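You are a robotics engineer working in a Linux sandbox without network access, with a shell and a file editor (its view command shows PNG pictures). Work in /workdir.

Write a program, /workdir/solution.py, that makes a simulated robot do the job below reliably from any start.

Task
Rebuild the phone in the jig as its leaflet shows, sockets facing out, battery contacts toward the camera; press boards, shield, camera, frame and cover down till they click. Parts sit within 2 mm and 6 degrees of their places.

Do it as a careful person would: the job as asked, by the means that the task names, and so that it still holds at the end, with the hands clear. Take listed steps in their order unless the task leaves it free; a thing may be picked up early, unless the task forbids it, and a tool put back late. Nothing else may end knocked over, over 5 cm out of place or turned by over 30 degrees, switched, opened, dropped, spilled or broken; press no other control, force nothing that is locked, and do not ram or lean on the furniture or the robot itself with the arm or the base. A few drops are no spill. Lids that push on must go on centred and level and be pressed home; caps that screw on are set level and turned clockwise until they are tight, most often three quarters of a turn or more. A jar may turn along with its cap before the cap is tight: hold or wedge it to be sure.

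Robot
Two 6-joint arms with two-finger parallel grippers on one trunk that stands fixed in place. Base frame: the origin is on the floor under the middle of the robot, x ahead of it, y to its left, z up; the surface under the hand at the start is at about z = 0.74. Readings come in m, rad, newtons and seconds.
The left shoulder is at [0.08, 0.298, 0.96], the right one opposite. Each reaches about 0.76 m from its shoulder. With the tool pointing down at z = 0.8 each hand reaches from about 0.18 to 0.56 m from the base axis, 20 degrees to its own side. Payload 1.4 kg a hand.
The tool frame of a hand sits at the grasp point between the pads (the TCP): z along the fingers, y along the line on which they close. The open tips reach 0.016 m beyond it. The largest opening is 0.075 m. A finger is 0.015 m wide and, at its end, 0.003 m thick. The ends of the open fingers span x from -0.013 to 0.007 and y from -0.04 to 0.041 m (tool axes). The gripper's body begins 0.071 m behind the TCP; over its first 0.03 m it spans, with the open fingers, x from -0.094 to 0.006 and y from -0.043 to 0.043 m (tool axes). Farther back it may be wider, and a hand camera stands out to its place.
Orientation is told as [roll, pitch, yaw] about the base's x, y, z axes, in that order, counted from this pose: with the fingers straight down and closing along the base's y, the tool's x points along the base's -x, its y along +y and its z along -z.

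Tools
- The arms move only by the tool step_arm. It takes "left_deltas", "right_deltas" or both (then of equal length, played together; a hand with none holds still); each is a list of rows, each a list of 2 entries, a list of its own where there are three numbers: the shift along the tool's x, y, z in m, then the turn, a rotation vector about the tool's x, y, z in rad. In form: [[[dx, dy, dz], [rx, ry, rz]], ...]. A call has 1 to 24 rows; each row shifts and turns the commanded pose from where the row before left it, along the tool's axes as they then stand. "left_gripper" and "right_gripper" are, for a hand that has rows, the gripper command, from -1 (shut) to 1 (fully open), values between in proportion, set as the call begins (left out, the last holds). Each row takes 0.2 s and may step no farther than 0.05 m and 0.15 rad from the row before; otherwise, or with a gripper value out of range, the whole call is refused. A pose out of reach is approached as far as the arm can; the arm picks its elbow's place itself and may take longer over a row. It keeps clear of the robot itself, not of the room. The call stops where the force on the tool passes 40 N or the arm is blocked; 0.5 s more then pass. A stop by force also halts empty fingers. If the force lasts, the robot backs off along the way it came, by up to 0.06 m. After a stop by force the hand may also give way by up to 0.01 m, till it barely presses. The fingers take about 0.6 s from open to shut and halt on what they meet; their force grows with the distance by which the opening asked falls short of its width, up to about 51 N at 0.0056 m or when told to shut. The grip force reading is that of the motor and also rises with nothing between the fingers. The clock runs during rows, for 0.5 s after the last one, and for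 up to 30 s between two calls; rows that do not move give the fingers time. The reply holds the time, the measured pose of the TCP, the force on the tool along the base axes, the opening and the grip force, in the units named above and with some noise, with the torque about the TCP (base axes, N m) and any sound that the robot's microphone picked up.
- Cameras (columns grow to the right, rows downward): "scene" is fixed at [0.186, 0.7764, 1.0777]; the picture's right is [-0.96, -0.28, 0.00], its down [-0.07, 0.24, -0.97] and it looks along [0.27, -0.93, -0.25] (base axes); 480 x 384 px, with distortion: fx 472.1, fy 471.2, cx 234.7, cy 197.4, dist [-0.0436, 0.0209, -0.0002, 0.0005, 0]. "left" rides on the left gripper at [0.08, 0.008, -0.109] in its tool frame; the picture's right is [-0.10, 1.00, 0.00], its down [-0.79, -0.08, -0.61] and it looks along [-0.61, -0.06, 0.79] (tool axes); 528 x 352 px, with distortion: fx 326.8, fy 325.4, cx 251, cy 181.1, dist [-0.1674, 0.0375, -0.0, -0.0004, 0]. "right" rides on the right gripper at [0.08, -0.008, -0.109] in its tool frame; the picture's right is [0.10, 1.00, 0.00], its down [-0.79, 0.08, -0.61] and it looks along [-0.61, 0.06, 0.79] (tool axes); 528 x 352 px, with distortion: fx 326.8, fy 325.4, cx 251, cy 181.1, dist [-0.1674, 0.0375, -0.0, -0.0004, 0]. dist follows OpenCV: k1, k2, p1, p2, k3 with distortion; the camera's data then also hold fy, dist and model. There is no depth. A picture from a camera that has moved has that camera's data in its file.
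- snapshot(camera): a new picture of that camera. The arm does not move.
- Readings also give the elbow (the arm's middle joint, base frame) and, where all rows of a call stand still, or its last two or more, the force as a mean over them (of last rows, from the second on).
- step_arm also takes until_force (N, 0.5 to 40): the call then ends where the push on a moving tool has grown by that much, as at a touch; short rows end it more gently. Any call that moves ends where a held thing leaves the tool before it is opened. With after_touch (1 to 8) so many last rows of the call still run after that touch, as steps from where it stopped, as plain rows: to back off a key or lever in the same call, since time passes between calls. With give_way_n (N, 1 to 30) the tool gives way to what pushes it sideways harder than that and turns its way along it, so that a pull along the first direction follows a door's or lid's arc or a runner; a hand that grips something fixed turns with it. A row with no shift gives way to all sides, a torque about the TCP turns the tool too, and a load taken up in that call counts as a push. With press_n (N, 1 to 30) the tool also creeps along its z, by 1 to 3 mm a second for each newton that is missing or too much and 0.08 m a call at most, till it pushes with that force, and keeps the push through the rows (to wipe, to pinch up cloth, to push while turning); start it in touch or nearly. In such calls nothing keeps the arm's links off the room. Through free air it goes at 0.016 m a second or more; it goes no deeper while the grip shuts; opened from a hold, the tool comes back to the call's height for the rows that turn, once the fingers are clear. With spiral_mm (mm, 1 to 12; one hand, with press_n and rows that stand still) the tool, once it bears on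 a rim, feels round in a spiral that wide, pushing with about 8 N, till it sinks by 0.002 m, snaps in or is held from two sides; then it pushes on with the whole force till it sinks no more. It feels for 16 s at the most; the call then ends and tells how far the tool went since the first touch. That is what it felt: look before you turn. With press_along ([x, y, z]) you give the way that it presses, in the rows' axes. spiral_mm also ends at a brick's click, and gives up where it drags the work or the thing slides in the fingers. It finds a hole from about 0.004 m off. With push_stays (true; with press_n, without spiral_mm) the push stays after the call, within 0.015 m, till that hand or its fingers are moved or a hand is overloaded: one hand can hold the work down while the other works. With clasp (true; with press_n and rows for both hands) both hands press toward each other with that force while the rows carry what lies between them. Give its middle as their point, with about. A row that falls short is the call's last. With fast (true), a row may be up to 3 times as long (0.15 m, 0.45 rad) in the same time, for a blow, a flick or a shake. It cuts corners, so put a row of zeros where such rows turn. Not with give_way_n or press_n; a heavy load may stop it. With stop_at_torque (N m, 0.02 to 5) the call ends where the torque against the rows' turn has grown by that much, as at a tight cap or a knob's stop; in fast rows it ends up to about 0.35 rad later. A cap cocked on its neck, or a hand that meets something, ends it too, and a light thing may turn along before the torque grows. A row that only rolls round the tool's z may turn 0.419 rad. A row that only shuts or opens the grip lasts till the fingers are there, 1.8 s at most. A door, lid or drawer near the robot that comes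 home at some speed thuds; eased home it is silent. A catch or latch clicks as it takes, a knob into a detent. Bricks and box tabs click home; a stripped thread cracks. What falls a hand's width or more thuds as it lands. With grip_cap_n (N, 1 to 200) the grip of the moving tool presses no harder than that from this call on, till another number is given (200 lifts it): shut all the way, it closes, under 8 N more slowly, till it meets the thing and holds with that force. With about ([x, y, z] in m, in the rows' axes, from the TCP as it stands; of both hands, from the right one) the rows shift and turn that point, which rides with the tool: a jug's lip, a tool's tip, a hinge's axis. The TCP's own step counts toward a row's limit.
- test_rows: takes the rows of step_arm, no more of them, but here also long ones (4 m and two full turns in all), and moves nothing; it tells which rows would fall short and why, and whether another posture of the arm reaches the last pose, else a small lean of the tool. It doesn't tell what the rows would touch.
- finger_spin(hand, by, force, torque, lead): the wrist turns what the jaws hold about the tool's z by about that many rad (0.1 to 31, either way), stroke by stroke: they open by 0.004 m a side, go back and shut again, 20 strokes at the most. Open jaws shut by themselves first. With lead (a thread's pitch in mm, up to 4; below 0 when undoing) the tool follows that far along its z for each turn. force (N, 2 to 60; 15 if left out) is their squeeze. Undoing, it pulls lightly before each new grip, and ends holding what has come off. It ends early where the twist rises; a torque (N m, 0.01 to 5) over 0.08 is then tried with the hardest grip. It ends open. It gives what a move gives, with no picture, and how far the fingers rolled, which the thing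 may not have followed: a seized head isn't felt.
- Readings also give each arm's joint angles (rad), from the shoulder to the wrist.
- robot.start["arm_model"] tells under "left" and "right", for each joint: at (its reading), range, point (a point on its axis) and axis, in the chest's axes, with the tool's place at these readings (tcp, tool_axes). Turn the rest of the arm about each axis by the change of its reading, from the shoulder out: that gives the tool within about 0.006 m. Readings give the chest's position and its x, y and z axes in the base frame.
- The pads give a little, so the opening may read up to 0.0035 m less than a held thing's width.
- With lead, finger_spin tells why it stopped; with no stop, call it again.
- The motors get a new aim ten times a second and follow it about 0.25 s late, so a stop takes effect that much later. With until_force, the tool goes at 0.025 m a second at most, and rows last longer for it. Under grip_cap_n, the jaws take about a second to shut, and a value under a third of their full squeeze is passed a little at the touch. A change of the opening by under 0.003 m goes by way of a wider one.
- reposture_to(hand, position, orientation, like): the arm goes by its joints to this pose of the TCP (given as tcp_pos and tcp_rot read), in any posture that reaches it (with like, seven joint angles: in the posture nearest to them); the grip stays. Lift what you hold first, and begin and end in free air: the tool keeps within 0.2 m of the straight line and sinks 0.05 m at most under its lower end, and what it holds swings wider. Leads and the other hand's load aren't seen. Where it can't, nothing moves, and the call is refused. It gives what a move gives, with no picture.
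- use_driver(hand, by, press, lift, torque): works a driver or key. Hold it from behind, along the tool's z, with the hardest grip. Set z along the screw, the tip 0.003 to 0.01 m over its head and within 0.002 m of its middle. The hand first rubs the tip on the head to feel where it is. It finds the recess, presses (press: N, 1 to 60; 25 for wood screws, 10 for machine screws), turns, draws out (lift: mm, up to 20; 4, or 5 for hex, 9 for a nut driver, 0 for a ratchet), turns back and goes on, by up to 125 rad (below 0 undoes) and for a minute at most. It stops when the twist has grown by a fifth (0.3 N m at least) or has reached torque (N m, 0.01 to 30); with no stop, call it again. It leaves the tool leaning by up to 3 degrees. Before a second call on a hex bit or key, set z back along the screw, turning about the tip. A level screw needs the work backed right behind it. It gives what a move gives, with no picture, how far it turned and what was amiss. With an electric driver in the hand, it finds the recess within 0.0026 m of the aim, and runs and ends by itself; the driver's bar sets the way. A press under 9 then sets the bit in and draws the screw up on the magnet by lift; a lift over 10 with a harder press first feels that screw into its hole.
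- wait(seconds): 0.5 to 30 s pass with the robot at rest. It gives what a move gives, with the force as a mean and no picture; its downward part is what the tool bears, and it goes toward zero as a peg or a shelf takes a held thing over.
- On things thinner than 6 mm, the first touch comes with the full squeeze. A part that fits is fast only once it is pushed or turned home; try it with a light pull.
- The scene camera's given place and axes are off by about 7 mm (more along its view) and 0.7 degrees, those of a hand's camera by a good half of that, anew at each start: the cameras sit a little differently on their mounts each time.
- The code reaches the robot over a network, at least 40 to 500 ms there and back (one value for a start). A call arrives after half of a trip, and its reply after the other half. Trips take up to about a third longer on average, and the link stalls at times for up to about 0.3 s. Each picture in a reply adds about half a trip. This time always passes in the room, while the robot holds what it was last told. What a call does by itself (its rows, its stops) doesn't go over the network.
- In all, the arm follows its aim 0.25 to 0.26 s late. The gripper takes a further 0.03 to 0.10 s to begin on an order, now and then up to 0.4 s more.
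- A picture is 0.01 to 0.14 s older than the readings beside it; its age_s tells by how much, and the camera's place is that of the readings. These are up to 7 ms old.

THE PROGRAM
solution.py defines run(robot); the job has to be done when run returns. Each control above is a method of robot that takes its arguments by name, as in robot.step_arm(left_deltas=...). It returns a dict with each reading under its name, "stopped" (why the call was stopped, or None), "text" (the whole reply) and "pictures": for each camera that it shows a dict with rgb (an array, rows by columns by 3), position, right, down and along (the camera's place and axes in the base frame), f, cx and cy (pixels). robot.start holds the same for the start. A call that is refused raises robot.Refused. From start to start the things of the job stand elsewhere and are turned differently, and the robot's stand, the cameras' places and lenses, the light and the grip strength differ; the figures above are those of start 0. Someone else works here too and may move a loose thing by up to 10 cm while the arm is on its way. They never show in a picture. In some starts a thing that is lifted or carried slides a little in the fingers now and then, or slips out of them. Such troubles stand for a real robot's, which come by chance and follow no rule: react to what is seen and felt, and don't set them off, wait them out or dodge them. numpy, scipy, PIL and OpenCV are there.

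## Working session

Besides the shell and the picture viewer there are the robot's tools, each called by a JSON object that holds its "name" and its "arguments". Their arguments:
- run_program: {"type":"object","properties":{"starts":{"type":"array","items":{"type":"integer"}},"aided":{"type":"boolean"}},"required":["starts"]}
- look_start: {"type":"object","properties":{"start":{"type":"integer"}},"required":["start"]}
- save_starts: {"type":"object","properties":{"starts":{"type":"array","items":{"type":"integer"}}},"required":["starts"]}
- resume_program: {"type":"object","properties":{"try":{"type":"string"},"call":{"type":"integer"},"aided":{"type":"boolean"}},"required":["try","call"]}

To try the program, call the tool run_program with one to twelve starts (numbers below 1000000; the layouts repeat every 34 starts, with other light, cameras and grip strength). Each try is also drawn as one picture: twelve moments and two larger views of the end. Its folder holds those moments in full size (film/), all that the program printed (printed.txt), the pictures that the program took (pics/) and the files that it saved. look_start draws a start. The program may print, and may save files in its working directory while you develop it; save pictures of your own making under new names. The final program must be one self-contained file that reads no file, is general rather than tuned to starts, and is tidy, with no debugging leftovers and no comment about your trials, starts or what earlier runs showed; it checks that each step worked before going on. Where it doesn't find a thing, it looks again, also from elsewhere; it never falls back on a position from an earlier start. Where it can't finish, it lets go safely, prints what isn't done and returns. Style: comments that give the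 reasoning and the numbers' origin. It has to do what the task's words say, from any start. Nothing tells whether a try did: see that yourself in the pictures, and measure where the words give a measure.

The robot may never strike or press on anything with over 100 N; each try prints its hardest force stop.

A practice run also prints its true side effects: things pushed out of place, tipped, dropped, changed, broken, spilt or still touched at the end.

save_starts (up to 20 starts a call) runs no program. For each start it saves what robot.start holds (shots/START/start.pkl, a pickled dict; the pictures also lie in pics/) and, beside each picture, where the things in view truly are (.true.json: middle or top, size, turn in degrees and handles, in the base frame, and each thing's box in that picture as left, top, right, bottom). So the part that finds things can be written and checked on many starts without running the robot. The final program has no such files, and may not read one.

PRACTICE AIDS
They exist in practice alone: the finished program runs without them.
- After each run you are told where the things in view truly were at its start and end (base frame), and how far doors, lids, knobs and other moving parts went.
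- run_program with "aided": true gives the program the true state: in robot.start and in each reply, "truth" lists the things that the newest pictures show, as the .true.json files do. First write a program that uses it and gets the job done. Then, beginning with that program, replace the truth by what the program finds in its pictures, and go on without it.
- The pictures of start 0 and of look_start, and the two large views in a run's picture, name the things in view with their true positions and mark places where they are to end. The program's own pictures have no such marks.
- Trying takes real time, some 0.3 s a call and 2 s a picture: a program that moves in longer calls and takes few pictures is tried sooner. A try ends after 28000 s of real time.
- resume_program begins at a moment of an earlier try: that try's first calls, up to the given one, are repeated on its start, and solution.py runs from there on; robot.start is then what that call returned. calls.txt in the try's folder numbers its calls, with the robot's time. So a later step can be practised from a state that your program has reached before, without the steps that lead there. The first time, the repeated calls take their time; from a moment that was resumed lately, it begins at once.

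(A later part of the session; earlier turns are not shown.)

```bash
cd /workdir; wc -l src/*.py; cat src/a_geometry.py src/b_shapes.py
```

```text
   96 src/a_geometry.py
  211 src/b_shapes.py
  324 src/c_vision.py
  282 src/d_arm.py
  329 src/e_bench.py
  579 src/f_job.py
 1821 total
"""Rebuilds the phone in the jig, in the order of its leaflet.

logic board - shield - camera, buzzer, earphone socket - port board, speaker - frame - battery - cover

The arms' readings are off by centimetres, while the pockets leave about a millimetre. So the hand's
camera guides every step: the known shapes of the jig, the boards, the parts and the fingers are
laid over its pictures, and what that shows of the readings' error is carried from picture to picture.
Each part is taken, steered into its pocket, pressed till its click is heard if it has catches, and
then measured from two sides. One that is not in its place is nudged, taken again or looked for.

Lengths are in mm, forces in N. Sizes and colours were measured in pictures of the things.
"""

import copy
import itertools
import re

import cv2
import numpy as np
from scipy.linalg import block_diag
from scipy.ndimage import gaussian_filter1d
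from scipy.spatial import ConvexHull
from scipy.spatial.transform import Rotation


# ---------------------------------------------------------------------------------------------
# Poses are 4 x 4 matrices in mm. A twist is a small shift (mm) followed by a turn (rad), and a
# spread is the covariance of such a twist.

DEGREES = np.repeat([1, 180 / np.pi], 3)        # shows a twist in mm and degrees


def turn(vector):
    return cv2.Rodrigues(np.array(vector, float))[0]


def pose(position=(0, 0, 0), axes=None, yaw=0.0):
    matrix = np.eye(4)
    matrix[:3, :3] = turn([0, 0, np.radians(yaw)]) if axes is None else axes
    matrix[:3, 3] = position
    return matrix


def inverse(matrix):
    return np.linalg.inv(matrix)


def apply(matrix, points):
    return np.asarray(points, float) @ matrix[:3, :3].T + matrix[:3, 3]


def from_twist(twist):
    return pose(twist[:3], turn(twist[3:]))


def to_twist(matrix):
    return np.r_[matrix[:3, 3], Rotation.from_matrix(matrix[:3, :3]).as_rotvec()]


def twist_between(start, end):
    """The shift and the turn from one pose to another, both along the room's axes."""
    return to_twist(pose(end[:3, 3] - start[:3, 3], end[:3, :3] @ start[:3, :3].T))


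def moved(start, twist):
    return pose(start[:3, 3] + twist[:3], turn(twist[3:]) @ start[:3, :3])


def raised(start, height):
    return pose([0, 0, height]) @ start


def adjoint(matrix):
    """Carries a twist from the axes of a pose into those that the pose is given in."""
    axes = matrix[:3, :3]
    return np.block([[axes, np.cross(matrix[:3, 3], axes, axisb=0, axisc=0)], [np.zeros((3, 3)), axes]])


def spread(shift, degrees):
    """A spread from standard deviations along and about the three axes."""
    return np.diag(np.r_[np.broadcast_to(shift, 3), np.radians(np.broadcast_to(degrees, 3))] ** 2)


def root(covariance):
    values, vectors = np.linalg.eigh(covariance)
    return vectors * np.sqrt(np.maximum(values, 0))


def yaw_of(matrix):
    return np.degrees(np.arctan2(matrix[1, 0], matrix[0, 0]))


def lean_of(matrix):
    return np.degrees(np.arccos(np.clip(matrix[2, 2], -1, 1)))


# ---------------------------------------------------------------------------------------------
# Shapes. Each thing is a few convex solids. Its origin is the middle of its underside, and its
# y runs toward the camera end of the phone. Sizes (mm) and colours (RGB) are measured from
# pictures of the hand cameras, to about 0.2 mm. A fourth colour entry of 1 marks a shiny face.

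class Solid:
    """A convex body, from rings of corners that are listed upward: the planes that bound it, its edges and its colours."""

    def __init__(self, rings, top, side=None):
        rings = np.asarray(rings, float)
        self.corners, self.count, self.level = rings.reshape(-1, 3), rings.shape[1], rings[-1, 0, 2]
        planes = ConvexHull(self.corners).equations
        self.planes = planes[np.unique(planes.round(4), axis=0, return_index=True)[1]]
        self.edges = np.concatenate([*np.stack([rings, np.roll(rings, -1, 1)], 2)[::-1], *np.stack([rings[:-1], rings[1:]], 2)])
        self.top = np.r_[top, 0][:4].astype(float)
        self.side = self.top * [0.7, 0.7, 0.7, 1] if side is None else np.r_[side, 0][:4].astype(float)
        if self.level - rings[0, 0, 2] < 0.1:
            self.edges = self.edges[:self.count]

    def placed(self, at):
        twin = copy.copy(self)
        twin.corners, twin.edges, twin.planes = apply(at, self.corners), apply(at, self.edges), self.planes @ inverse(at)
        twin.level = self.level + at[2, 3]
        return twin


def span(half_x, half_y, x=0.0, y=0.0):
    return x - half_x, x + half_x, y - half_y, y + half_y


def outline(limits, radius, steps):
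    """The corners of a rectangle (left, right, near, far), themselves rounded in so many steps."""
    left, right, near, far = limits
    radius = min(radius, (right - left) / 2 - 0.01, (far - near) / 2 - 0.01)
    centres = [(right - radius, far - radius), (left + radius, far - radius),
               (left + radius, near + radius), (right - radius, near + radius)]
    angles = np.linspace(0, np.pi / 2, steps + 1)
    return np.array([(x + radius * np.cos(angle), y + radius * np.sin(angle))
                     for quarter, (x, y) in enumerate(centres) for angle in angles + quarter * np.pi / 2])


def ring(corners, height):
    return np.c_[corners, np.full(len(corners), height)]


def prism(corners, low, high, top, side=None):
    return Solid([ring(corners, low), ring(corners, max(high, low + 0.004))], top, side)


def block(limits, low, high, top, side=None, radius=0.0):
    return prism(outline(limits, radius, 0 if radius == 0 else 2 if radius < 2 else 4), low, high, top, side)


def disc(radius, low, high, top, side=None, x=0.0, y=0.0):
    return block(span(radius, radius, x, y), low, high, top, side, radius)


def patch(limits, height, colour, radius=0.0):
    """Print on a face."""
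    return block(limits, height, height, colour, colour, radius)


def wall(limits, radius, profile, top, side):
    """A wall inside a rounded rectangle. Its profile lists, from the foot up, a height and how far inside its two faces are."""
    def inset(width):
        return outline(np.add(limits, [width, -width, width, -width]), max(0, radius - width), 3 * (radius > 0))

    return [Solid([ring([*inset(outer)[[i - 1, i]], *inset(inner)[[i, i - 1]]], height) for height, outer, inner in profile], top, side)
            for i in range(len(inset(0)))]


MAT_COLOUR = (108, 138, 115)
SILVER, SILVER_SIDE = (134, 132, 118, 1), (66, 70, 62, 1)
CHIP, DARK = (42, 43, 42), (22, 22, 21)
PINK, PINK_SIDE = (205, 140, 144), (115, 76, 75)
BOTH = (-1, 1)


def jig_shape():
    blue, steel, steel_side = (50, 68, 92), (120, 122, 115, 1), (75, 84, 84)
    solids = [block(span(41.8, 79.8), -24, -16.9, blue, (32, 50, 70), 5.5), block(span(22, 48), -16.9, 0, blue, blue)]
    solids += [disc(3, -15.35, -15.35, (130, 132, 130), x=36.1 * i, y=74.1 * j) for i in BOTH for j in BOTH]
    for j in BOTH:
        solids += [block(span(32.1, 7.05, y=54.95 * j), -16.9, 0.7, (62, 63, 59), steel_side),
                   block(span(32.1, 1.65, y=60.35 * j), 0.7, 1.35, steel, steel_side)]
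        solids += [block(span(1.65, 5.4, 30.45 * i, 53.3 * j), 0.7, 1.35, steel, steel_side) for i in BOTH]
    return solids


def chassis_shape():
    gold, bed, rib, rib_side = (160, 128, 70), (62, 62, 52), (43, 43, 39), (26, 26, 23)
    pockets = [(span(6, 8.65, -17.5, 46.5), 0), (span(7.5, 7.5, 0, 46.2), 0), (span(7.1, 7.1, 17.2, 46.85), 7.1),
               (span(13.5, 7.85, -10.4, -48.05), 0), (span(10, 7.85, 14.05, -48.05), 0), (span(21, 24.05, -4.45, -15.6), 0)]
    bevelled = [(3.1, 0, 0.85), (3.6, 0, 0.85), (4.9, 0, 0.1)]
    return [block(span(27.4, 57.5), 0, 3.1, (39, 38, 35), rib_side, 6.6),
            *wall(span(27.4, 57.5), 6.6, [(3.1, 0, 1.3), (4.2, 0, 1.3), (5.1, 0.9, 1.3)], rib, rib_side),
            *(piece for limits, radius in pockets for piece in wall(limits, radius, bevelled, rib, rib_side)),
            block((-24.7, 24.7, 10.9, 35.6), 3.1, 5, bed, DARK), block((18.6, 24.7, -19.1, 10.9), 3.1, 5, bed, DARK),
            patch(span(20.15, 23.2, -4.45, -15.6), 3.11, (135, 137, 135)),
            patch(span(15.6, 12.6, -4.4, -15.1), 3.14, (160, 162, 160), 1.5),
            patch(span(1.9, 1.05, -17.5, 46.5), 3.14, gold), patch(span(2.45, 1.05, 0, 46.2), 3.14, gold),
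            patch(span(4.9, 1.05, -10.4, -48.05), 3.14, gold), patch(span(3.5, 1.05, 14.05, -48.05), 3.14, gold)]


def white_board_shape():
    posts = [(2.8, 4.35, -56, -14), (3.3, 3.3, 40, -14), (5.8, 3.85, 22, -60), (6.35, 4.1, 34, 56),
             (3.85, 3.8, -8, -14), (8.4, 3.8, -42, -60), (16.9, 7.1, -46, 54.4), (1.85, 5.9, -24.55, 29.2)]
    return [block(span(84.55, 84.55), 0, 5.6, (165, 165, 162), (100, 104, 95), 5.6),
            *(block(span(*post), 5.6, 13.5, PINK, PINK_SIDE) for post in posts)]


def grey_board_shape():
    return [block(span(84.65, 99.8), 0, 5.6, (105, 108, 112, 1), (70, 72, 75, 1), 5.6),
            block(span(15, 12.1, 0, -76), 5.6, 13.5, PINK, PINK_SIDE)]


def logic_shape():
    teal, teal_side, fence = (42, 78, 72), (34, 60, 54), (150, 150, 140, 1)
    return [block((-24.55, 24.55, 2.05, 27.1), 0, 0.75, teal, teal_side), block((18.45, 24.55, -27.1, 2.05), 0, 0.75, teal, teal_side),
            block(span(8, 7.1, 13, 14.85), 0.75, 3.1, SILVER, SILVER_SIDE),
            block(span(8.2, 6, -11.1, 14.85), 0.75, 2.4, fence, fence), patch(span(7.8, 5.6, -11.1, 14.85), 2.4, (38, 42, 42))]


def shield_shape():
    return [block(span(10.25, 8.3), 0, 2.65, (155, 155, 138, 1), SILVER_SIDE),
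            *(patch(span(0.4, 0.4, 3.5 * i, -4.3), 2.65, CHIP) for i in range(-2, 3))]


def buzzer_shape():
    return [disc(5.35, 0, 4.45, (140, 112, 60, 1), (80, 65, 31, 1)), disc(3.65, 4.45, 4.45, CHIP, CHIP)]


def earphone_shape():
    return [block(span(4.4, 6.9), 0, 4.7, (50, 82, 126), (34, 51, 75)), patch(span(3.45, 1.65, -0.45, -3.3), 4.7, (125, 105, 60, 1))]


def camera_shape():
    return [block(span(5.9, 5.9), 0, 5.15, SILVER, SILVER_SIDE), disc(4.35, 5.15, 7.1, (45, 45, 45), (28, 28, 28)),
            disc(2.35, 7.1, 7.1, (50, 58, 68))]


def speaker_shape():
    return [block(span(8.35, 6.05), 0, 4.65, (40, 41, 37), (33, 33, 29)),
            patch(span(7.35, 5.1), 4.67, (130, 130, 120, 1), 2.6), patch(span(5.55, 3.35), 4.7, (55, 57, 58), 1.9)]


def port_shape():
    return [block(span(12.05, 6.3), 0, 0.95, (44, 96, 47), (40, 76, 40)),
            block(span(4.4, 3.55, 0.5, -3.15), 0.95, 3.95, SILVER, SILVER_SIDE),
            block(span(4.4, 2.85, 0.4, 3.3), 0.95, 3.8, CHIP, DARK), block(span(1.8, 1.8, -8.6), 0.95, 2.35, (120, 100, 50))]


def frame_shape():
    white = (165, 171, 162)         # top and sides alike: the steps between them show in few lights
    left, right, near, far = -25.3, 16.15, -39.3, 8.25      # the battery's window
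    deck = outline(span(27.6, 57.75), 6.7, 3)
    pieces = [np.vstack([deck[deck[:, 1] > 0], [(-27.6, far), (27.6, far)]]),
              np.vstack([deck[deck[:, 1] < 0], [(27.6, near), (-27.6, near)]]),
              outline((-27.6, left, near, far), 0, 0), outline((right, 27.6, near, far), 0, 0)]
    screws = [(-21.5, 49.55), (-21.5, 13.9), (21.4, 29.75), (21.4, 13.9), (20.35, -42.5), (-0.05, -53.35)]
    return [*wall(span(29.7, 59.8), 8.85, [(0, 0, 1.6), (3.45, 0, 1.6)], white, white),
            *wall(span(27.6, 57.75), 6.7, [(3.45, 0, 1.2), (6.75, 0, 1.2)], white, white),
            *(prism(piece, 6.75, 7.7, white, white) for piece in pieces),
            patch(span(6.6, 6, 0, 46.1), 7.7, (70, 55, 58, 1)),
            *(patch(span(0.95, 0.95, x, y), 7.7, (65, 68, 62)) for x, y in screws)]


def battery_shape():
    yellow = (125, 128, 40)
    return [block(span(19.7, 22.8), 0, 6.05, (42, 42, 38), (30, 33, 30), 0.85),
            patch((-18.75, 18.75, -22.3, -17.3), 6.05, yellow), patch((-11.6, 11.6, -2.1, 6.1), 6.05, yellow),
            patch((-17.15, -5.9, 19, 22.7), 6.05, (135, 110, 60))]      # the contacts, at the end of +y


def cover_shape():
    red = (140, 45, 45)
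    return [block(span(29.25, 59.35), 0, 4.85, red, red, 8.55),
            patch(span(5.35, 5.35, 0.05, 46.4), 4.85, (40, 36, 36, 1), 4), disc(1.9, 4.85, 4.85, (190, 185, 165), x=11.15, y=46.5)]


def fingers_shape(gap):
    """Both fingers along the tool's axes; their side toward the camera is flat, at x = 6.5."""
    grey = (52, 54, 53)
    # For each cross section: z, x of the back, how far the inner face recedes, thickness.
    sections = [(16, -5.8, 0, 2.8), (-10.6, -28, 0.6, 6.9), (-45, -61.8, 3.5, 18.4), (-80, -90, 3.5, 23)]
    solids = []
    for side in BOTH:
        rings = [[(back, side * (gap / 2 + inner), z), (6.5, side * (gap / 2 + inner), z),
                  (6.5, side * (gap / 2 + inner + thick), z), (back, side * (gap / 2 + inner + 1), z)]
                 for z, back, inner, thick in sections]
        tip, shank, base = (Solid([upper, lower], grey, grey) for lower, upper in zip(rings, rings[1:]))
        shank.edges, base.edges = shank.edges[8:], base.edges[:0]       # the base only hides things
        solids += [tip, shank, base]
    return solids


class Thing:
    """A shape, its pose and the spread of that. The pose of what a hand carries is in its camera's axes."""

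    def __init__(self, name, solids):
        self.name = name
        self.pose, self.spread, self.carried = None, np.zeros((6, 6)), False
        self.reshape(solids)

    def reshape(self, solids):
        self.solids = solids
        self.edges = np.concatenate([solid.edges for solid in solids])
        self.corners = np.concatenate([solid.corners for solid in solids])
        self.height = self.corners[:, 2].max()
```

```bash
cd /workdir; cat src/c_vision.py
```

```text
# ---------------------------------------------------------------------------------------------
# Seeing. The readings are off by more than the parts may be, so every pose that matters comes
# from laying the shapes' edges over those of a picture.

class Picture:
    """A picture, addressed in the pixels of an ideal pinhole camera centred on its axis."""

    def __init__(self, data):
        self.rgb = np.asarray(data["rgb"], np.float32)
        self.f = data["f"]
        self.scale = np.array([data["f"], data.get("fy", data["f"])])
        self.centre = np.array([data["cx"], data["cy"]])
        self.dist = data.get("dist", np.zeros(5))
        axes = np.array([data["right"], data["down"], data["along"]]).T
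        self.pose = pose(1000 * np.array(data["position"]), Rotation.from_matrix(axes).as_matrix())

    def halved(self):
        small = copy.copy(self)
        small.rgb, small.f, small.scale, small.centre = cv2.pyrDown(self.rgb), self.f / 2, self.scale / 2, self.centre / 2
        return small

    def project(self, points):
        return self.f * points[..., :2] / np.maximum(points[..., 2:], 1.0)

    def pixels(self, uv):
        k1, k2, p1, p2, k3 = self.dist
        x, y = uv[..., 0] / self.f, uv[..., 1] / self.f
        r2 = np.minimum(x * x + y * y, 2.0)         # the lens's polynomial folds back far outside the picture
        radial = 1 + r2 * (k1 + r2 * (k2 + r2 * k3))
        bent = np.stack([x * radial + 2 * p1 * x * y + p2 * (r2 + 2 * x * x),
                         y * radial + 2 * p2 * x * y + p1 * (r2 + 2 * y * y)], -1)
        return bent * self.scale + self.centre

    def inside(self, uv, margin=2):
        xy = self.pixels(uv)
        return ((xy >= margin) & (xy <= np.array(self.rgb.shape[1::-1]) - 1 - margin)).all(-1)

    def sample(self, uv):
        xy = self.pixels(uv).astype(np.float32)
        return cv2.remap(self.rgb, xy, None, cv2.INTER_CUBIC, borderMode=cv2.BORDER_REPLICATE)


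def cast(rays, placed):
    """Depth, colour and owner of what each ray (x / z, y / z) meets first, of (thing, pose in the camera)."""
    shape = rays.shape[:-1]
    u, v = np.ascontiguousarray(rays.reshape(-1, 2).T)
    rays = np.array([u, v, np.ones(len(u))])
    depth, owner = np.full(len(u), 1e6), np.full(len(u), -1)
    colour = np.tile(np.r_[MAT_COLOUR, 0.0], (len(u), 1))
    for index, (thing, at) in enumerate(placed):
        for solid in thing.solids:
            corners = apply(at, solid.corners)
            box = corners[:, :2] / np.maximum(corners[:, 2:], 1.0)
            low, high = box.min(0), box.max(0)
            near = np.flatnonzero((u >= low[0]) & (u <= high[0]) & (v >= low[1]) & (v <= high[1]))
            normals = solid.planes[:, :3] @ at[:3, :3].T
            outside = solid.planes[:, 3] - normals @ at[:3, 3]
            front = outside > 0
            if not len(near) or not front.any():
                continue
            # In terms of 1 / depth, a ray enters at the least value of the faces turned to the camera.
            nearness = (normals / -outside[:, None]) @ rays[:, near]
            face, enter = nearness[front].argmin(0), nearness[front].min(0)
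            hit = (enter > nearness[~front].max(0)) & (enter * depth[near] > 1)
            depth[near[hit]], owner[near[hit]] = 1 / enter[hit], index
            upward = solid.planes[front, 2][face[hit]] > 0.4
            colour[near[hit]] = np.where(upward[:, None], solid.top, solid.side)
    return depth.reshape(shape), colour.reshape(shape + (4,)), owner.reshape(shape)


class Edges:
    """Points on the visible edges of the first few placed things, and where the picture has each."""

    SPACING = 3.5       # px between the points of an edge
    STEP = 0.5          # px between the samples of a profile across it
    HALF = 6            # samples to either side that make up a profile; the lens blurs by about 1 px

    def __init__(self, picture, placed, count, reach):
        rows = np.vstack([self.strew(picture, *placed[index], index) for index in range(count)])
        rows = rows[picture.inside(picture.project(rows[:, :3]), 4)]
        uv, normal = picture.project(rows[:, :3]), rows[:, [4, 3]] * [1, -1]
        depth, colour, _ = cast(self.across(uv, normal, np.array([-0.05, 0.05])) / picture.f, placed)
        seen = (depth.min(1) > rows[:, 2] - 0.3) & (np.abs(colour[:, 0] - colour[:, 1]).max(1) > 12)
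        self.points, self.uv, self.normal = rows[seen, :3], uv[seen], normal[seen]
        self.weight, self.owner = rows[seen, 5], rows[seen, 6].astype(int)
        self.place = self.worth = np.zeros((0, 3))
        if seen.any():
            self.find(picture, placed, reach, colour[seen, :, 3].max(1) > 0)

    def strew(self, picture, thing, at, index):
        """Rows of: point in the camera, direction in the picture, weight, index."""
        ends = apply(at, thing.edges)
        ends = ends[ends[:, :, 2].min(1) > 10]
        line = np.diff(picture.project(ends), axis=1)[:, 0]
        length = np.linalg.norm(line, axis=1)
        count = np.where(length < 0.8, 0, np.maximum(1, np.round(length / self.SPACING))).astype(int)
        which = np.repeat(np.arange(len(ends)), count)
        share = (np.arange(len(which)) - np.repeat(np.cumsum(count) - count, count) + 0.5) / count[which]
        start, end = ends[which, 0], ends[which, 1]
        along = share * start[:, 2] / (share * start[:, 2] + (1 - share) * end[:, 2])
        return np.c_[start + along[:, None] * (end - start), line[which] / length[which, None],
                     np.minimum(1, length[which] / count[which] / self.SPACING), np.full(len(which), index)]

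    @staticmethod
    def across(uv, normal, offsets):
        return uv[:, None] + offsets[:, None] * normal[:, None]

    def find(self, picture, placed, reach, shiny):
        """Sets the three best places of each point along its normal (px), and their worth (0 to 1)."""
        step, half, extra = self.STEP, self.HALF, round(reach / self.STEP)
        offsets = np.arange(-half, half + 1) * step
        window = np.exp(-0.5 * (offsets / 2.0) ** 2)

        # The change of colour to be expected across the edge, neighbouring edges included.
        near = self.across(self.uv, self.normal, (np.arange(-half - 1, half + 1) + 0.5) * step)
        expected = np.diff(cast(near / picture.f, placed)[1][..., :3], axis=1)
        expected = gaussian_filter1d(expected, 0.9 / step, axis=1, mode="constant")
        size = np.sqrt((expected ** 2).sum(2) @ window)[:, None] + 1e-3

        # The change found in the picture, averaged along the edge against the grain.
        far = self.across(self.uv, self.normal, (np.arange(-half - extra - 1, half + extra + 1) + 0.5) * step)
        along = (self.normal[:, ::-1] * [-1, 1])[:, None]
        found = sum(picture.sample(far + side * along) for side in (-1.2, 0, 1.2)) / 3
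        found = gaussian_filter1d(np.diff(found, axis=1), 0.5 / step, axis=1)
        found = np.lib.stride_tricks.sliding_window_view(found, len(window), axis=1)
        response = np.einsum("nsck,nkc->ns", found, window[:, None] * expected) / size
        energy = np.sqrt(np.einsum("nsck,nsck,k->ns", found, found, window))
        gain = response / size

        # A shiny face may mirror anything, so a plain step of any colour counts as its edge too.
        bump = np.exp(-0.5 * (offsets / 0.9) ** 2)
        plain = np.linalg.norm(found[shiny] @ (bump * window / np.sqrt(window @ bump ** 2)), axis=2)
        odd = plain.max(1) > 1.4 * response[shiny].max(1)
        odd_rows = np.flatnonzero(shiny)[odd]
        response[odd_rows], gain[shiny] = plain[odd], 1
        self.weight[odd_rows] *= 0.5

        # A peak is worth more the more alike the profiles are, in form and, within what light does, in size.
        before, middle, after = response[:, :-2], response[:, 1:-1], response[:, 2:]
        likeness, gain = middle / (energy[:, 1:-1] + 1), gain[:, 1:-1]
        worth = (np.clip((likeness - 0.45) / 0.35, 0, 1) * np.clip((gain - 0.15) / 0.35, 0, 1)
                 * np.clip(4 / np.maximum(gain, 1e-3) - 0.5, 0.3, 1) * np.clip(middle / 10, 0, 1))
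        worth *= (middle > before) & (middle >= after)
        place = step * (np.arange(1 - extra, extra) + 0.5 * (after - before) / np.maximum(2 * middle - after - before, 1e-6))
        best = np.argsort(-worth, axis=1)[:, :3]
        self.worth = np.take_along_axis(worth, best, 1) * self.weight[:, None]
        self.place = np.where(self.worth > 0, np.take_along_axis(place, best, 1), 0)

    def slopes(self, picture, frame):
        """How far each point moves along its normal (px) for a twist of that frame."""
        depth = self.points[:, 2:]
        pull = picture.f * np.c_[self.normal / depth, -(self.normal * self.points[:, :2]).sum(1, keepdims=True) / depth ** 2]
        pull = pull @ frame[:3, :3]
        return np.c_[pull, np.cross(apply(inverse(frame), self.points), pull)]


def agreement(place, worth, shift, scale):
    """For points shifted so: the weight and the place of the peak that suits each best."""
    weights = worth / (1 + ((place - shift[:, None]) / scale) ** 2) ** 2
    best = weights.argmax(1), np.arange(len(place))
    return weights[best[::-1]], place[best[::-1]]


def refine(slopes, place, worth, centre, start, scales):
    """A robust fit of unknowns that are expected at centre, give or take 1. Gives them, their score, their precision."""
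    unknowns = start
    for scale in scales:
        weights, places = agreement(place, worth, slopes @ unknowns, scale)
        weighted = slopes.T * (weights / scale ** 2)
        precision = weighted @ slopes + np.eye(len(start))
        unknowns = np.linalg.solve(precision, weighted @ places + centre)
    score = agreement(place, worth, slopes @ unknowns, 1.5 * scales[-1])[0].sum() - 0.5 * np.sum((unknowns - centre) ** 2)
    return unknowns, score, precision


def explore(slopes, place, worth, centre):
    """The same where wrong edges may lie nearer than the right ones: refines the best of many random guesses."""
    guesses = centre + np.random.default_rng(0).standard_normal((1200, len(centre))) * np.linspace(0.3, 1.5, 1200)[:, None]
    some = slice(None, None, 1 + len(place) // 250)
    misses = place[some] - (guesses @ slopes[some].T)[..., None]
    scores = (worth[some] / (1 + misses ** 2 / 6) ** 2).max(2).sum(1) - 0.5 * ((guesses - centre) ** 2).sum(1)
    starts = [np.zeros(len(centre)), *guesses[np.argsort(-scores)[:10]]]
    return max((refine(slopes, place, worth, centre, start, (3, 2.2, 1.6, 1.2, 1, 0.8)) for start in starts), key=lambda fit: fit[1])[0]


class View:
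    """The poses of a camera and of the traced things that explain a picture best. Other things only hide these."""

    def __init__(self, picture, camera, pivot, camera_spread, traced, others=(), guess=None):
        self.picture, self.traced, self.others = picture, list(traced), list(others)
        self.first_camera, self.pivot, self.trusted = camera, pose(pivot), False
        self.first_poses = [thing.pose for thing in traced]
        # Six unknowns for the camera (about the pivot) and for each thing, in units of their spreads.
        self.roots = [root(camera_spread)] + [root(thing.spread) for thing in traced]
        self.unknowns = np.zeros((len(self.roots), 6)) if guess is None else guess
        self.update()
        for level, reach in ((picture.halved(), 11), (picture, 7), (picture, 3), (picture, 2.5)):
            self.fit(level, reach)

    def update(self):
        twists = [from_twist(factor @ unknowns) for factor, unknowns in zip(self.roots, self.unknowns)]
        self.camera = self.pivot @ twists[0] @ inverse(self.pivot) @ self.first_camera
        self.poses = [first @ twist for first, twist in zip(self.first_poses, twists[1:])]
        room = inverse(self.camera)
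        poses = self.poses + [thing.pose for thing in self.others]
        self.placed = [(thing, at if thing.carried else room @ at) for thing, at in zip(self.traced + self.others, poses)]

    def fit(self, picture, reach):
        edges = Edges(picture, self.placed, len(self.traced), reach)
        standing = ~np.array([thing.carried for thing in self.traced])[edges.owner]
        blocks = [-edges.slopes(picture, inverse(self.camera) @ self.pivot) * standing[:, None]]
        blocks += [edges.slopes(picture, at) * (edges.owner == index)[:, None]
                   for index, (_, at) in enumerate(self.placed[:len(self.traced)])]
        blocks = [block_slopes @ factor for block_slopes, factor in zip(blocks, self.roots)]

        # Whatever may be more than 1 px off is first sought by itself, the camera before the things.
        steps, shift = np.zeros_like(self.unknowns), np.zeros(len(edges.place))
        for index, slopes in enumerate(blocks if reach > 3 else []):
            rows = slopes.any(1)
            if rows.any() and np.sqrt((slopes[rows] ** 2).sum(1).mean()) > 1:
                steps[index] = explore(slopes[rows], edges.place[rows] - shift[rows, None], edges.worth[rows], -self.unknowns[index])
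                shift += slopes @ steps[index]
        slopes = np.hstack(blocks)
        steps, _, precision = refine(slopes, edges.place, edges.worth, -self.unknowns.ravel(), steps.ravel(),
                                              (1.5, 1.2, 1, 0.8, 0.7, 0.7))
        self.unknowns = self.unknowns + steps.reshape(-1, 6)
        factors = block_diag(*self.roots)
        self.covariance = factors @ np.linalg.solve(precision, factors.T)
        self.found = np.bincount(edges.owner, agreement(edges.place, edges.worth, slopes @ steps, 1.0)[0], len(self.traced))
        self.sought = np.bincount(edges.owner, edges.weight, len(self.traced))
        # A third of the edges finds a peak by chance, so a fit gains nothing by bringing more of them into view.
        self.merits = np.r_[0, self.found - 0.3 * self.sought] - 0.5 * np.sum(self.unknowns ** 2, axis=1)
        self.merit = self.merits.sum()
        self.update()

    def support(self, *things):
        """The share of those things' edges that the picture bears out."""
        which = [self.traced.index(thing) for thing in things]
        return self.found[which].sum() / (self.sought[which].sum() + 1)

    def spread_of(self, thing=None):
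        first = 0 if thing is None else 6 * self.traced.index(thing) + 6
        return self.covariance[first:first + 6, first:first + 6]

    def pose_of(self, thing):
        return self.poses[self.traced.index(thing)]

    def merit_of(self, thing):
        return self.merits[1 + self.traced.index(thing)]

    def anew(self, thing, guess, guess_spread, restarts=0):
        """Fits one thing from another guess, with all else staying as it is here."""
        twins = [copy.copy(each) for each in self.traced]
        for twin, at in zip(twins, self.poses):
            twin.pose = at
        twin = twins.pop(self.traced.index(thing))
        twin.pose, twin.spread = guess, guess_spread
        return best_view(self.picture, self.camera, self.pivot[:3, 3], spread(0, 0), [twin], twins, 0.5, restarts)


def best_view(picture, camera, pivot, camera_spread, traced, others=(), good=0.6, restarts=6):
    """Edges are sought within 22 px only, so where the first fit is poor it is begun anew elsewhere."""
    best = View(picture, camera, pivot, camera_spread, traced, others)
    random = np.random.default_rng(0)
    for _ in range(restarts):
        if best.support(*traced) > good:
            break
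        guess = 1.3 * random.standard_normal(best.unknowns.shape)
        best = max(best, View(picture, camera, pivot, camera_spread, traced, others, guess), key=lambda view: view.merit)
    return best


class Plan:
    """A picture redrawn as if from above, for a level plane; in it a thing of unknown place and turn can be sought."""

    def __init__(self, picture, camera, hiding, limits, height, cell):
        self.camera, self.height, self.cell = camera, height, cell
        self.corner = np.array([limits[0], limits[2]], float)
        x, y = np.meshgrid(np.arange(limits[0], limits[1], cell), np.arange(limits[2], limits[3], cell))
        points = apply(inverse(camera), np.stack([x, y, np.full(x.shape, height)], -1))
        uv = picture.project(points)
        self.seen = picture.inside(uv) & (points[..., 2] > 30) & (cast(uv / picture.f, hiding)[2] < 0)
        self.seen = cv2.erode(self.seen.astype(np.uint8), np.ones((3, 3))) > 0
        self.rgb = cv2.GaussianBlur(picture.sample(uv), (0, 0), 0.7)
        self.rgb[~self.seen] = np.median(self.rgb[self.seen], axis=0) if self.seen.any() else 0

    def paint(self, solids, at, slant, radius, ground):
        """The solids as this plan would show them round its middle cell, painted from the lowest up."""
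        size = 2 * radius + 1
        canvas = np.tile(np.float32(ground), (2 * size, 2 * size, 1))
        for solid in sorted(solids, key=lambda solid: solid.level):
            corners = apply(at, solid.corners)
            flat = (corners[:, :2] + (corners[:, 2:] - self.height) * slant) / self.cell + radius + 0.25
            flat = np.round(16 * flat).astype(np.int32)
            cv2.fillConvexPoly(canvas, cv2.convexHull(flat), solid.side[:3].tolist(), shift=3)
            cv2.fillConvexPoly(canvas, flat[-solid.count:], solid.top[:3].tolist(), shift=3)
        return cv2.GaussianBlur(cv2.resize(canvas, (size, size), interpolation=cv2.INTER_AREA), (0, 0), 0.7)

    def matches(self, solids, foot, yaws, tile, ground=MAT_COLOUR, count=4):
        """The likeliest poses of solids that stand at that height."""
        reach = max(np.linalg.norm(solid.corners[:, :2], axis=1).max() for solid in solids)
        radius, side = int(reach / self.cell) + 3, int(tile / self.cell)
        padded = cv2.copyMakeBorder(self.rgb, *[radius] * 4, cv2.BORDER_REPLICATE)
        found = []
        # A thing is seen at a slant that changes across the plan, so it is painted anew for each tile.
        for row, column in itertools.product(range(0, self.seen.shape[0], side), range(0, self.seen.shape[1], side)):
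            seen = self.seen[row:row + side, column:column + side]
            if seen.mean() < 0.05:
                continue
            area = padded[row:row + len(seen) + 2 * radius, column:column + seen.shape[1] + 2 * radius]
            middle = self.corner + self.cell * (np.array([column, row]) + side / 2)
            slant = (middle - self.camera[:2, 3]) / (self.camera[2, 3] - self.height)
            for yaw in yaws:
                template = self.paint(solids, pose([0, 0, foot], yaw=yaw), slant, radius, ground)
                _, score, _, cell = cv2.minMaxLoc(cv2.matchTemplate(area, template, cv2.TM_CCOEFF_NORMED))
                found.append((score, pose([*(self.corner + self.cell * (np.array(cell) + [column, row])), foot], yaw=yaw)))
        kept = []
        for _, at in sorted(found, key=lambda pair: -pair[0]):
            if len(kept) < count and all(np.linalg.norm(to_twist(inverse(other) @ at) * [1, 1, 1, 0, 0, reach]) > 0.4 * reach
                                         for other in kept):
                kept.append(at)
        return kept
```

```bash
cd /workdir; cat src/d_arm.py
```

```text
# ---------------------------------------------------------------------------------------------
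# Moving. "Tool" is the TCP as it is read, "hand" is where the fingers truly are.

TABLE = 740.0
CRUISE = 825.0          # height of the TCP between places: 45 mm under the tips is left above the finished phone
DOWN = np.diag([-1.0, 1.0, -1.0])
# Between the tips' corners on the camera's side, the lowest ones when tilted. They touch 1.4 mm beyond their visible end.
TIP = np.array([6.5, 0.0, 17.4])


class Trouble(Exception):
    """A step did not work; it may work from a new look."""


def tool_axes(heading, tilt):
    """Fingers that close level and lean from straight down toward that heading (degrees)."""
    return turn([0, 0, np.radians(heading)]) @ turn([0, -np.radians(tilt), 0]) @ DOWN


def line(start, end, step=40.0):
    """Poses from start to end, within the 50 mm and 0.15 rad that a row may take."""
    twist = twist_between(start, end)
    count = int(max(1, np.ceil(np.linalg.norm(twist[:3]) / step), np.ceil(np.linalg.norm(twist[3:]) / 0.13)))
    return [moved(start, twist * (i + 1) / count) for i in range(count)]


class Linkage:
    """An arm's joints, as robot.start tells them."""

    def __init__(self, start, side):
        model = start["arm_model"][side]
        chest = pose(1000 * np.array(start["chest position"]), np.array(start["chest axes"]).T)
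        self.used = [i for i, (low, high) in enumerate(model["range"]) if high > low]
        self.rest, self.range = np.array(model["at"])[self.used], np.array(model["range"])[self.used]
        self.range[2, 0] = 0.3      # the arm is straight at about 0.25 rad; below that the elbow would bend the other way
        self.points = apply(chest, 1000 * np.array(model["point"])[self.used])
        axes = np.array(model["axis"])[self.used] @ chest[:3, :3].T
        self.axes = axes / np.linalg.norm(axes, axis=1, keepdims=True)
        self.tool = chest @ pose(1000 * np.array(model["tcp"]), Rotation.from_matrix(np.array(model["tool_axes"]).T).as_matrix())

    def forward(self, joints):
        """The tool's pose, and its twist for each joint's turn."""
        chain, points, axes = np.eye(4), [], []
        for point, axis, angle in zip(self.points, self.axes, joints - self.rest):
            points.append(apply(chain, point))
            axes.append(chain[:3, :3] @ axis)
            rotation = turn(axis * angle)
            chain = chain @ pose(point - rotation @ point, rotation)
        tool = chain @ self.tool
        return tool, np.vstack([np.cross(axes, tool[:3, 3] - np.array(points)).T, np.transpose(axes)])

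    def solve(self, tool, joints=None):
        """The joints that come nearest to that pose, and by how much they miss it (mm, with 200 mm to a rad)."""
        joints, weights = self.rest if joints is None else joints, np.repeat([1, 200], 3)
        for _ in range(40):
            reached, jacobian = self.forward(joints)
            miss, jacobian = weights * twist_between(reached, tool), weights[:, None] * jacobian
            if np.linalg.norm(miss) < 0.05:
                break
            # Damped by the miss itself, so that a pose out of reach does no harm.
            step = np.linalg.solve(jacobian.T @ jacobian + (10 + miss @ miss) * np.eye(6), jacobian.T @ miss)
            joints = np.clip(joints + step, *self.range.T)
        return joints, np.linalg.norm(miss)

    def reaches(self, tool):
        """With room for the command to lead the tool. With its elbow bent by under 0.6 rad the arm does not keep still."""
        joints, miss = self.solve(tool)
        return miss < 0.3 and joints[2] > 0.6 and (np.abs(joints[:, None] - self.range) > 0.06).all()


class ReadingError:
    """The twist about the TCP that takes the camera from where it is read to where it is.

    It is a Gaussian process over the pictures so far. Its parts: offsets of the joints (the stated
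    2 to 6 degrees), the camera's mount, a sag that changes smoothly with posture, a drift from
    picture to picture, the links' bending while the hand pushes (0.4 mm a newton), and the error in
    the first fix of the site that is looked at.
    """

    JOINTS, MOUNT, SITE = 0.028, spread(4, 0.4), spread((12, 12, 0.3), (0.05, 0.05, 2))
    SAG, NEAR_SAG, DRIFT, BENDING = spread(2.5, 0.4), spread(0.5, 0.1), spread(0.4, 0.06), spread(0.8, 0.2)

    def __init__(self, linkage, mount):
        self.linkage, self.mount = linkage, mount
        self.samples, self.errors, self.noises = [], [], []
        self.inverse_kernel, self.kernel = np.zeros((0, 0)), np.zeros((0, 0))

    def sample(self, joints, site, age, pushing):
        tool, jacobian = self.linkage.forward(joints)
        pivot = pose(-tool[:3, 3])
        return dict(joints=joints, time=len(self.samples) - 1 + age, fix=site.fix, pushing=pushing,
                    arm=np.hstack([self.JOINTS * jacobian, adjoint(pivot @ tool @ self.mount) @ np.sqrt(self.MOUNT)]),
                    site=adjoint(pivot @ site.base.pose) @ np.sqrt(self.SITE))

    def covariance(self, a, b):
        apart = np.sum((a["joints"] - b["joints"]) ** 2)
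        return (a["arm"] @ b["arm"].T + (a["fix"] is b["fix"]) * a["site"] @ b["site"].T
                + self.SAG * np.exp(-apart / (2 * 0.7 ** 2)) + self.NEAR_SAG * np.exp(-apart / (2 * 0.15 ** 2))
                + self.DRIFT * 0.5 ** abs(a["time"] - b["time"])
                + self.BENDING * a["pushing"] * b["pushing"] * 0.8 ** abs(a["time"] - b["time"]))

    def with_samples(self, sample):
        return np.hstack([np.zeros((6, 0))] + [self.covariance(sample, other) for other in self.samples])

    def learn(self, joints, site, error, noise, pushing=False):
        sample = self.sample(joints, site, 1, pushing)
        cross = self.with_samples(sample)
        self.kernel = np.block([[self.kernel, cross.T], [cross, self.covariance(sample, sample) + noise]])
        self.inverse_kernel = np.linalg.inv(self.kernel)
        self.samples.append(sample)
        self.errors.extend(error)

    def predict(self, joints, site, age=0, pushing=False):
        """The error and its spread; age counts the pictures since the last one."""
        sample = self.sample(joints, site, age, pushing)
        cross = self.with_samples(sample)
        gain = cross @ self.inverse_kernel
        return gain @ np.array(self.errors), self.covariance(sample, sample) - gain @ cross.T


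class Arm:
    STIFFNESS = 1000 * np.array([80, 80, 80, 12, 10, 10])       # N mm a rad, from the force read at known leads
    PLAY = 0.0055       # rad by which the first joint's motor turns before the arm follows; no weight takes that up

    def __init__(self, robot, side, sounds):
        self.robot, self.side, self.sounds = robot, side, sounds
        self.linkage = Linkage(robot.start, side)
        self.slack, self.swing = 0.0, self.linkage.rest[0]
        self.read(robot.start)
        self.command, self.held, self.eased = self.tool, None, False
        self.pushing, self.load = False, np.zeros(3)        # whether the tips may be in touch, and the push asked of them
        picture = Picture(robot.start["pictures"][side])
        self.mount = inverse(self.tool) @ picture.pose
        self.error = ReadingError(self.linkage, self.mount)

        # The fingers' place before the camera is found from their own edges, as that of a carried thing.
        self.fingers = Thing("fingers", fingers_shape(self.gap))
        self.fingers.pose, self.fingers.carried = inverse(self.mount) @ pose([0, 0, -2]), True
        self.fingers.spread = spread((4, 3, 5), 0.4)
        view = best_view(picture, picture.pose, self.tool[:3, 3], spread(0, 0), [self.fingers], good=0.7)
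        self.fingers.pose, self.fingers.spread = view.pose_of(self.fingers), view.spread_of(self.fingers)

    def read(self, reply):
        side = self.side
        axes = Rotation.from_euler("xyz", reply[side + "_tcp_rot"]).as_matrix() @ DOWN
        tool = pose(1000 * np.array(reply[side + "_tcp_pos"]), axes)
        # The joints' own readings are rounded to 0.5 mm at the tips; the tool's is finer.
        self.joints = self.linkage.solve(tool, np.array(reply[side + "_joint angles"])[self.linkage.used])[0]
        self.slack = np.clip(self.slack + self.swing - self.joints[0], -self.PLAY / 2, self.PLAY / 2)
        self.swing = self.joints[0]
        self.tool = moved(tool, self.slack * self.linkage.forward(self.joints)[1][:, 0])
        self.gap, self.force = 1000 * reply[side + "_finger_gap"], np.array(reply[side + "_force"])
        self.listen(reply)

    def listen(self, reply):
        for heard in re.findall("heard: (.*)", reply.get("text", "")):
            self.sounds.extend(re.findall("[a-z]+", heard))

    def picture(self):
        # Shut on nothing, the pads give way by about 1 mm each while the gap reads 0.
        self.fingers.reshape(fingers_shape(self.gap if self.gap > 0.2 else -2))
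        reply = self.robot.snapshot(camera=self.side)
        self.listen(reply)
        return Picture(reply["pictures"][self.side])

    def camera(self, site, age=0):
        """Where the camera truly is, and the spread of that about the TCP."""
        error, error_spread = self.error.predict(self.joints, site, age, self.pushing)
        return moved(self.tool, error) @ self.mount, error_spread

    def hand(self, site):
        return self.camera(site)[0] @ self.fingers.pose

    def tool_for(self, hand, site):
        """The reading at which the hand will truly have that pose."""
        true_tool = tool = hand @ inverse(self.mount @ self.fingers.pose)
        joints = None
        for _ in range(3):
            joints = self.linkage.solve(tool, joints)[0]
            tool = moved(true_tool, -self.error.predict(joints, site)[0])
        return tool

    def command_turned(self, change):
        joints = self.linkage.solve(self.command, self.joints)[0]
        return self.linkage.forward(joints + change)[0] @ inverse(self.linkage.forward(joints)[0]) @ self.command

    def move(self, poses, gap=None, **options):
        """Commands those poses in turn. After a stop the command is the reading."""
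        if gap is not None:
            options[self.side + "_gripper"] = float(np.clip(gap / 37.5 - 1, -1, 1))
        if gap is not None and self.eased:
            options["grip_cap_n"], self.eased = 200, False
        for first in range(0, len(poses), 24):
            rows, before = [], self.command
            for target in poses[first:first + 24]:
                twist, self.command = to_twist(inverse(self.command) @ target), target
                rows.append([(twist[:3] / 1000).tolist(), twist[3:].tolist()])
            try:
                reply = self.robot.step_arm(**{self.side + "_deltas": rows}, **options)
            except self.robot.Refused as refusal:
                self.command = before
                raise Trouble(refusal) from None
            self.read(reply)
            if reply["stopped"]:
                self.command, self.pushing, self.load = self.tool, False, np.zeros(3)
                raise Trouble(reply["stopped"])

    def grip(self, gap):
        self.move([self.command] * 2, gap)

    def ease(self, force):
        """Squeezes with no more than that (N) till the fingers are moved."""
        self.move([self.command], grip_cap_n=force)
        self.eased = True

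    def travel(self, tool, gap=None):
        """Straight up to the cruising height, then by the joints to a place at or above it."""
        start = raised(self.command, max(0, CRUISE - self.command[2, 3]))
        tool = raised(tool, max(0, CRUISE - tool[2, 3]))
        first, last = self.linkage.solve(start, self.joints)[0], self.linkage.solve(tool)[0]
        poses = line(self.command, start, 15)
        count = int(np.ceil(np.abs(last - first).max() / 0.085))
        for share in np.linspace(0, 1, count + 1)[1:]:
            between = self.linkage.forward(first + share * (last - first))[0]
            poses += line(poses[-1], raised(between, max(0, CRUISE - between[2, 3])), 45)
        self.move(poses, gap)

    def shift(self, tool, step=8):
        """Moves the command by what the reading lacks of that pose, so that the sag stays allowed for."""
        self.move(line(self.command, moved(self.command, twist_between(self.tool, tool)), step))

    def step(self, miss, frame, window):
        """Adds most of a missing twist (mm and degrees, in that frame) to the command.

        The joints stick and then jump by 1 to 3 mm at the tips, so they are turned as little as will
        do. The window tells how much each entry of the twist matters.
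        """
        slopes = adjoint(inverse(frame) @ pose(self.tool[:3, 3])) @ self.linkage.forward(self.joints)[1]
        slopes *= (DEGREES / window)[:, None]
        change = np.linalg.solve(slopes.T @ slopes + np.diag(0.03 * (slopes ** 2).sum(0)), slopes.T @ (miss / window))
        self.move(line(self.command, self.command_turned(0.8 * change), 5))

    def creep(self, tool, frame, window):
        """Steps toward a reading till it is missed by less than the window, or till something is heard."""
        heard = len(self.sounds)
        for _ in range(10):
            miss = DEGREES * to_twist(inverse(frame) @ tool @ inverse(self.tool) @ frame)
            if (np.abs(miss) < window).all() or len(self.sounds) > heard:
                return
            self.step(miss, frame, np.array(window))

    def bear(self, force):
        """Has the fingertips push with that much more force (N) than before the first call.

        Merely lowering the command would bend the soft wrist and let the tips slide off. So each
        joint's command leads by its share of the torque, divided by its stiffness.
        """
        tool, jacobian = self.linkage.forward(self.joints)
        change, self.load, self.pushing = force - self.load, np.array(force, float), True
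        torque = jacobian.T @ np.r_[change, np.cross(tool[:3, :3] @ TIP, change)]
        target = self.command_turned(torque / self.STIFFNESS)
        self.move(line(self.command, target, 6) + [target])

    def relax(self):
        """Takes back the push that is read. The joints' friction, 1 N or more, keeps the hand from rising by that."""
        for _ in range(3):
            if self.pushing and self.force[2] > 0.9:
                self.bear(np.array([0, 0, self.load[2] + self.force[2]]))
        self.pushing, self.load = False, np.zeros(3)

    def lift(self):
        """Rises from among the parts.

        The shoulder sticks for some 0.03 rad, in which the other joints would swing the tips by 15 mm.
        So it alone turns, till the tips are above the parts.
        """
        self.relax()
        clear = self.tool[2, 3] + 7
        for change in (0.03, 0.015, 0.015, 0.015):
            if self.tool[2, 3] < clear:
                self.move([self.command_turned([0, -change, 0, 0, 0, 0])])
        self.move(line(self.command, raised(self.command, 20), 10))
```

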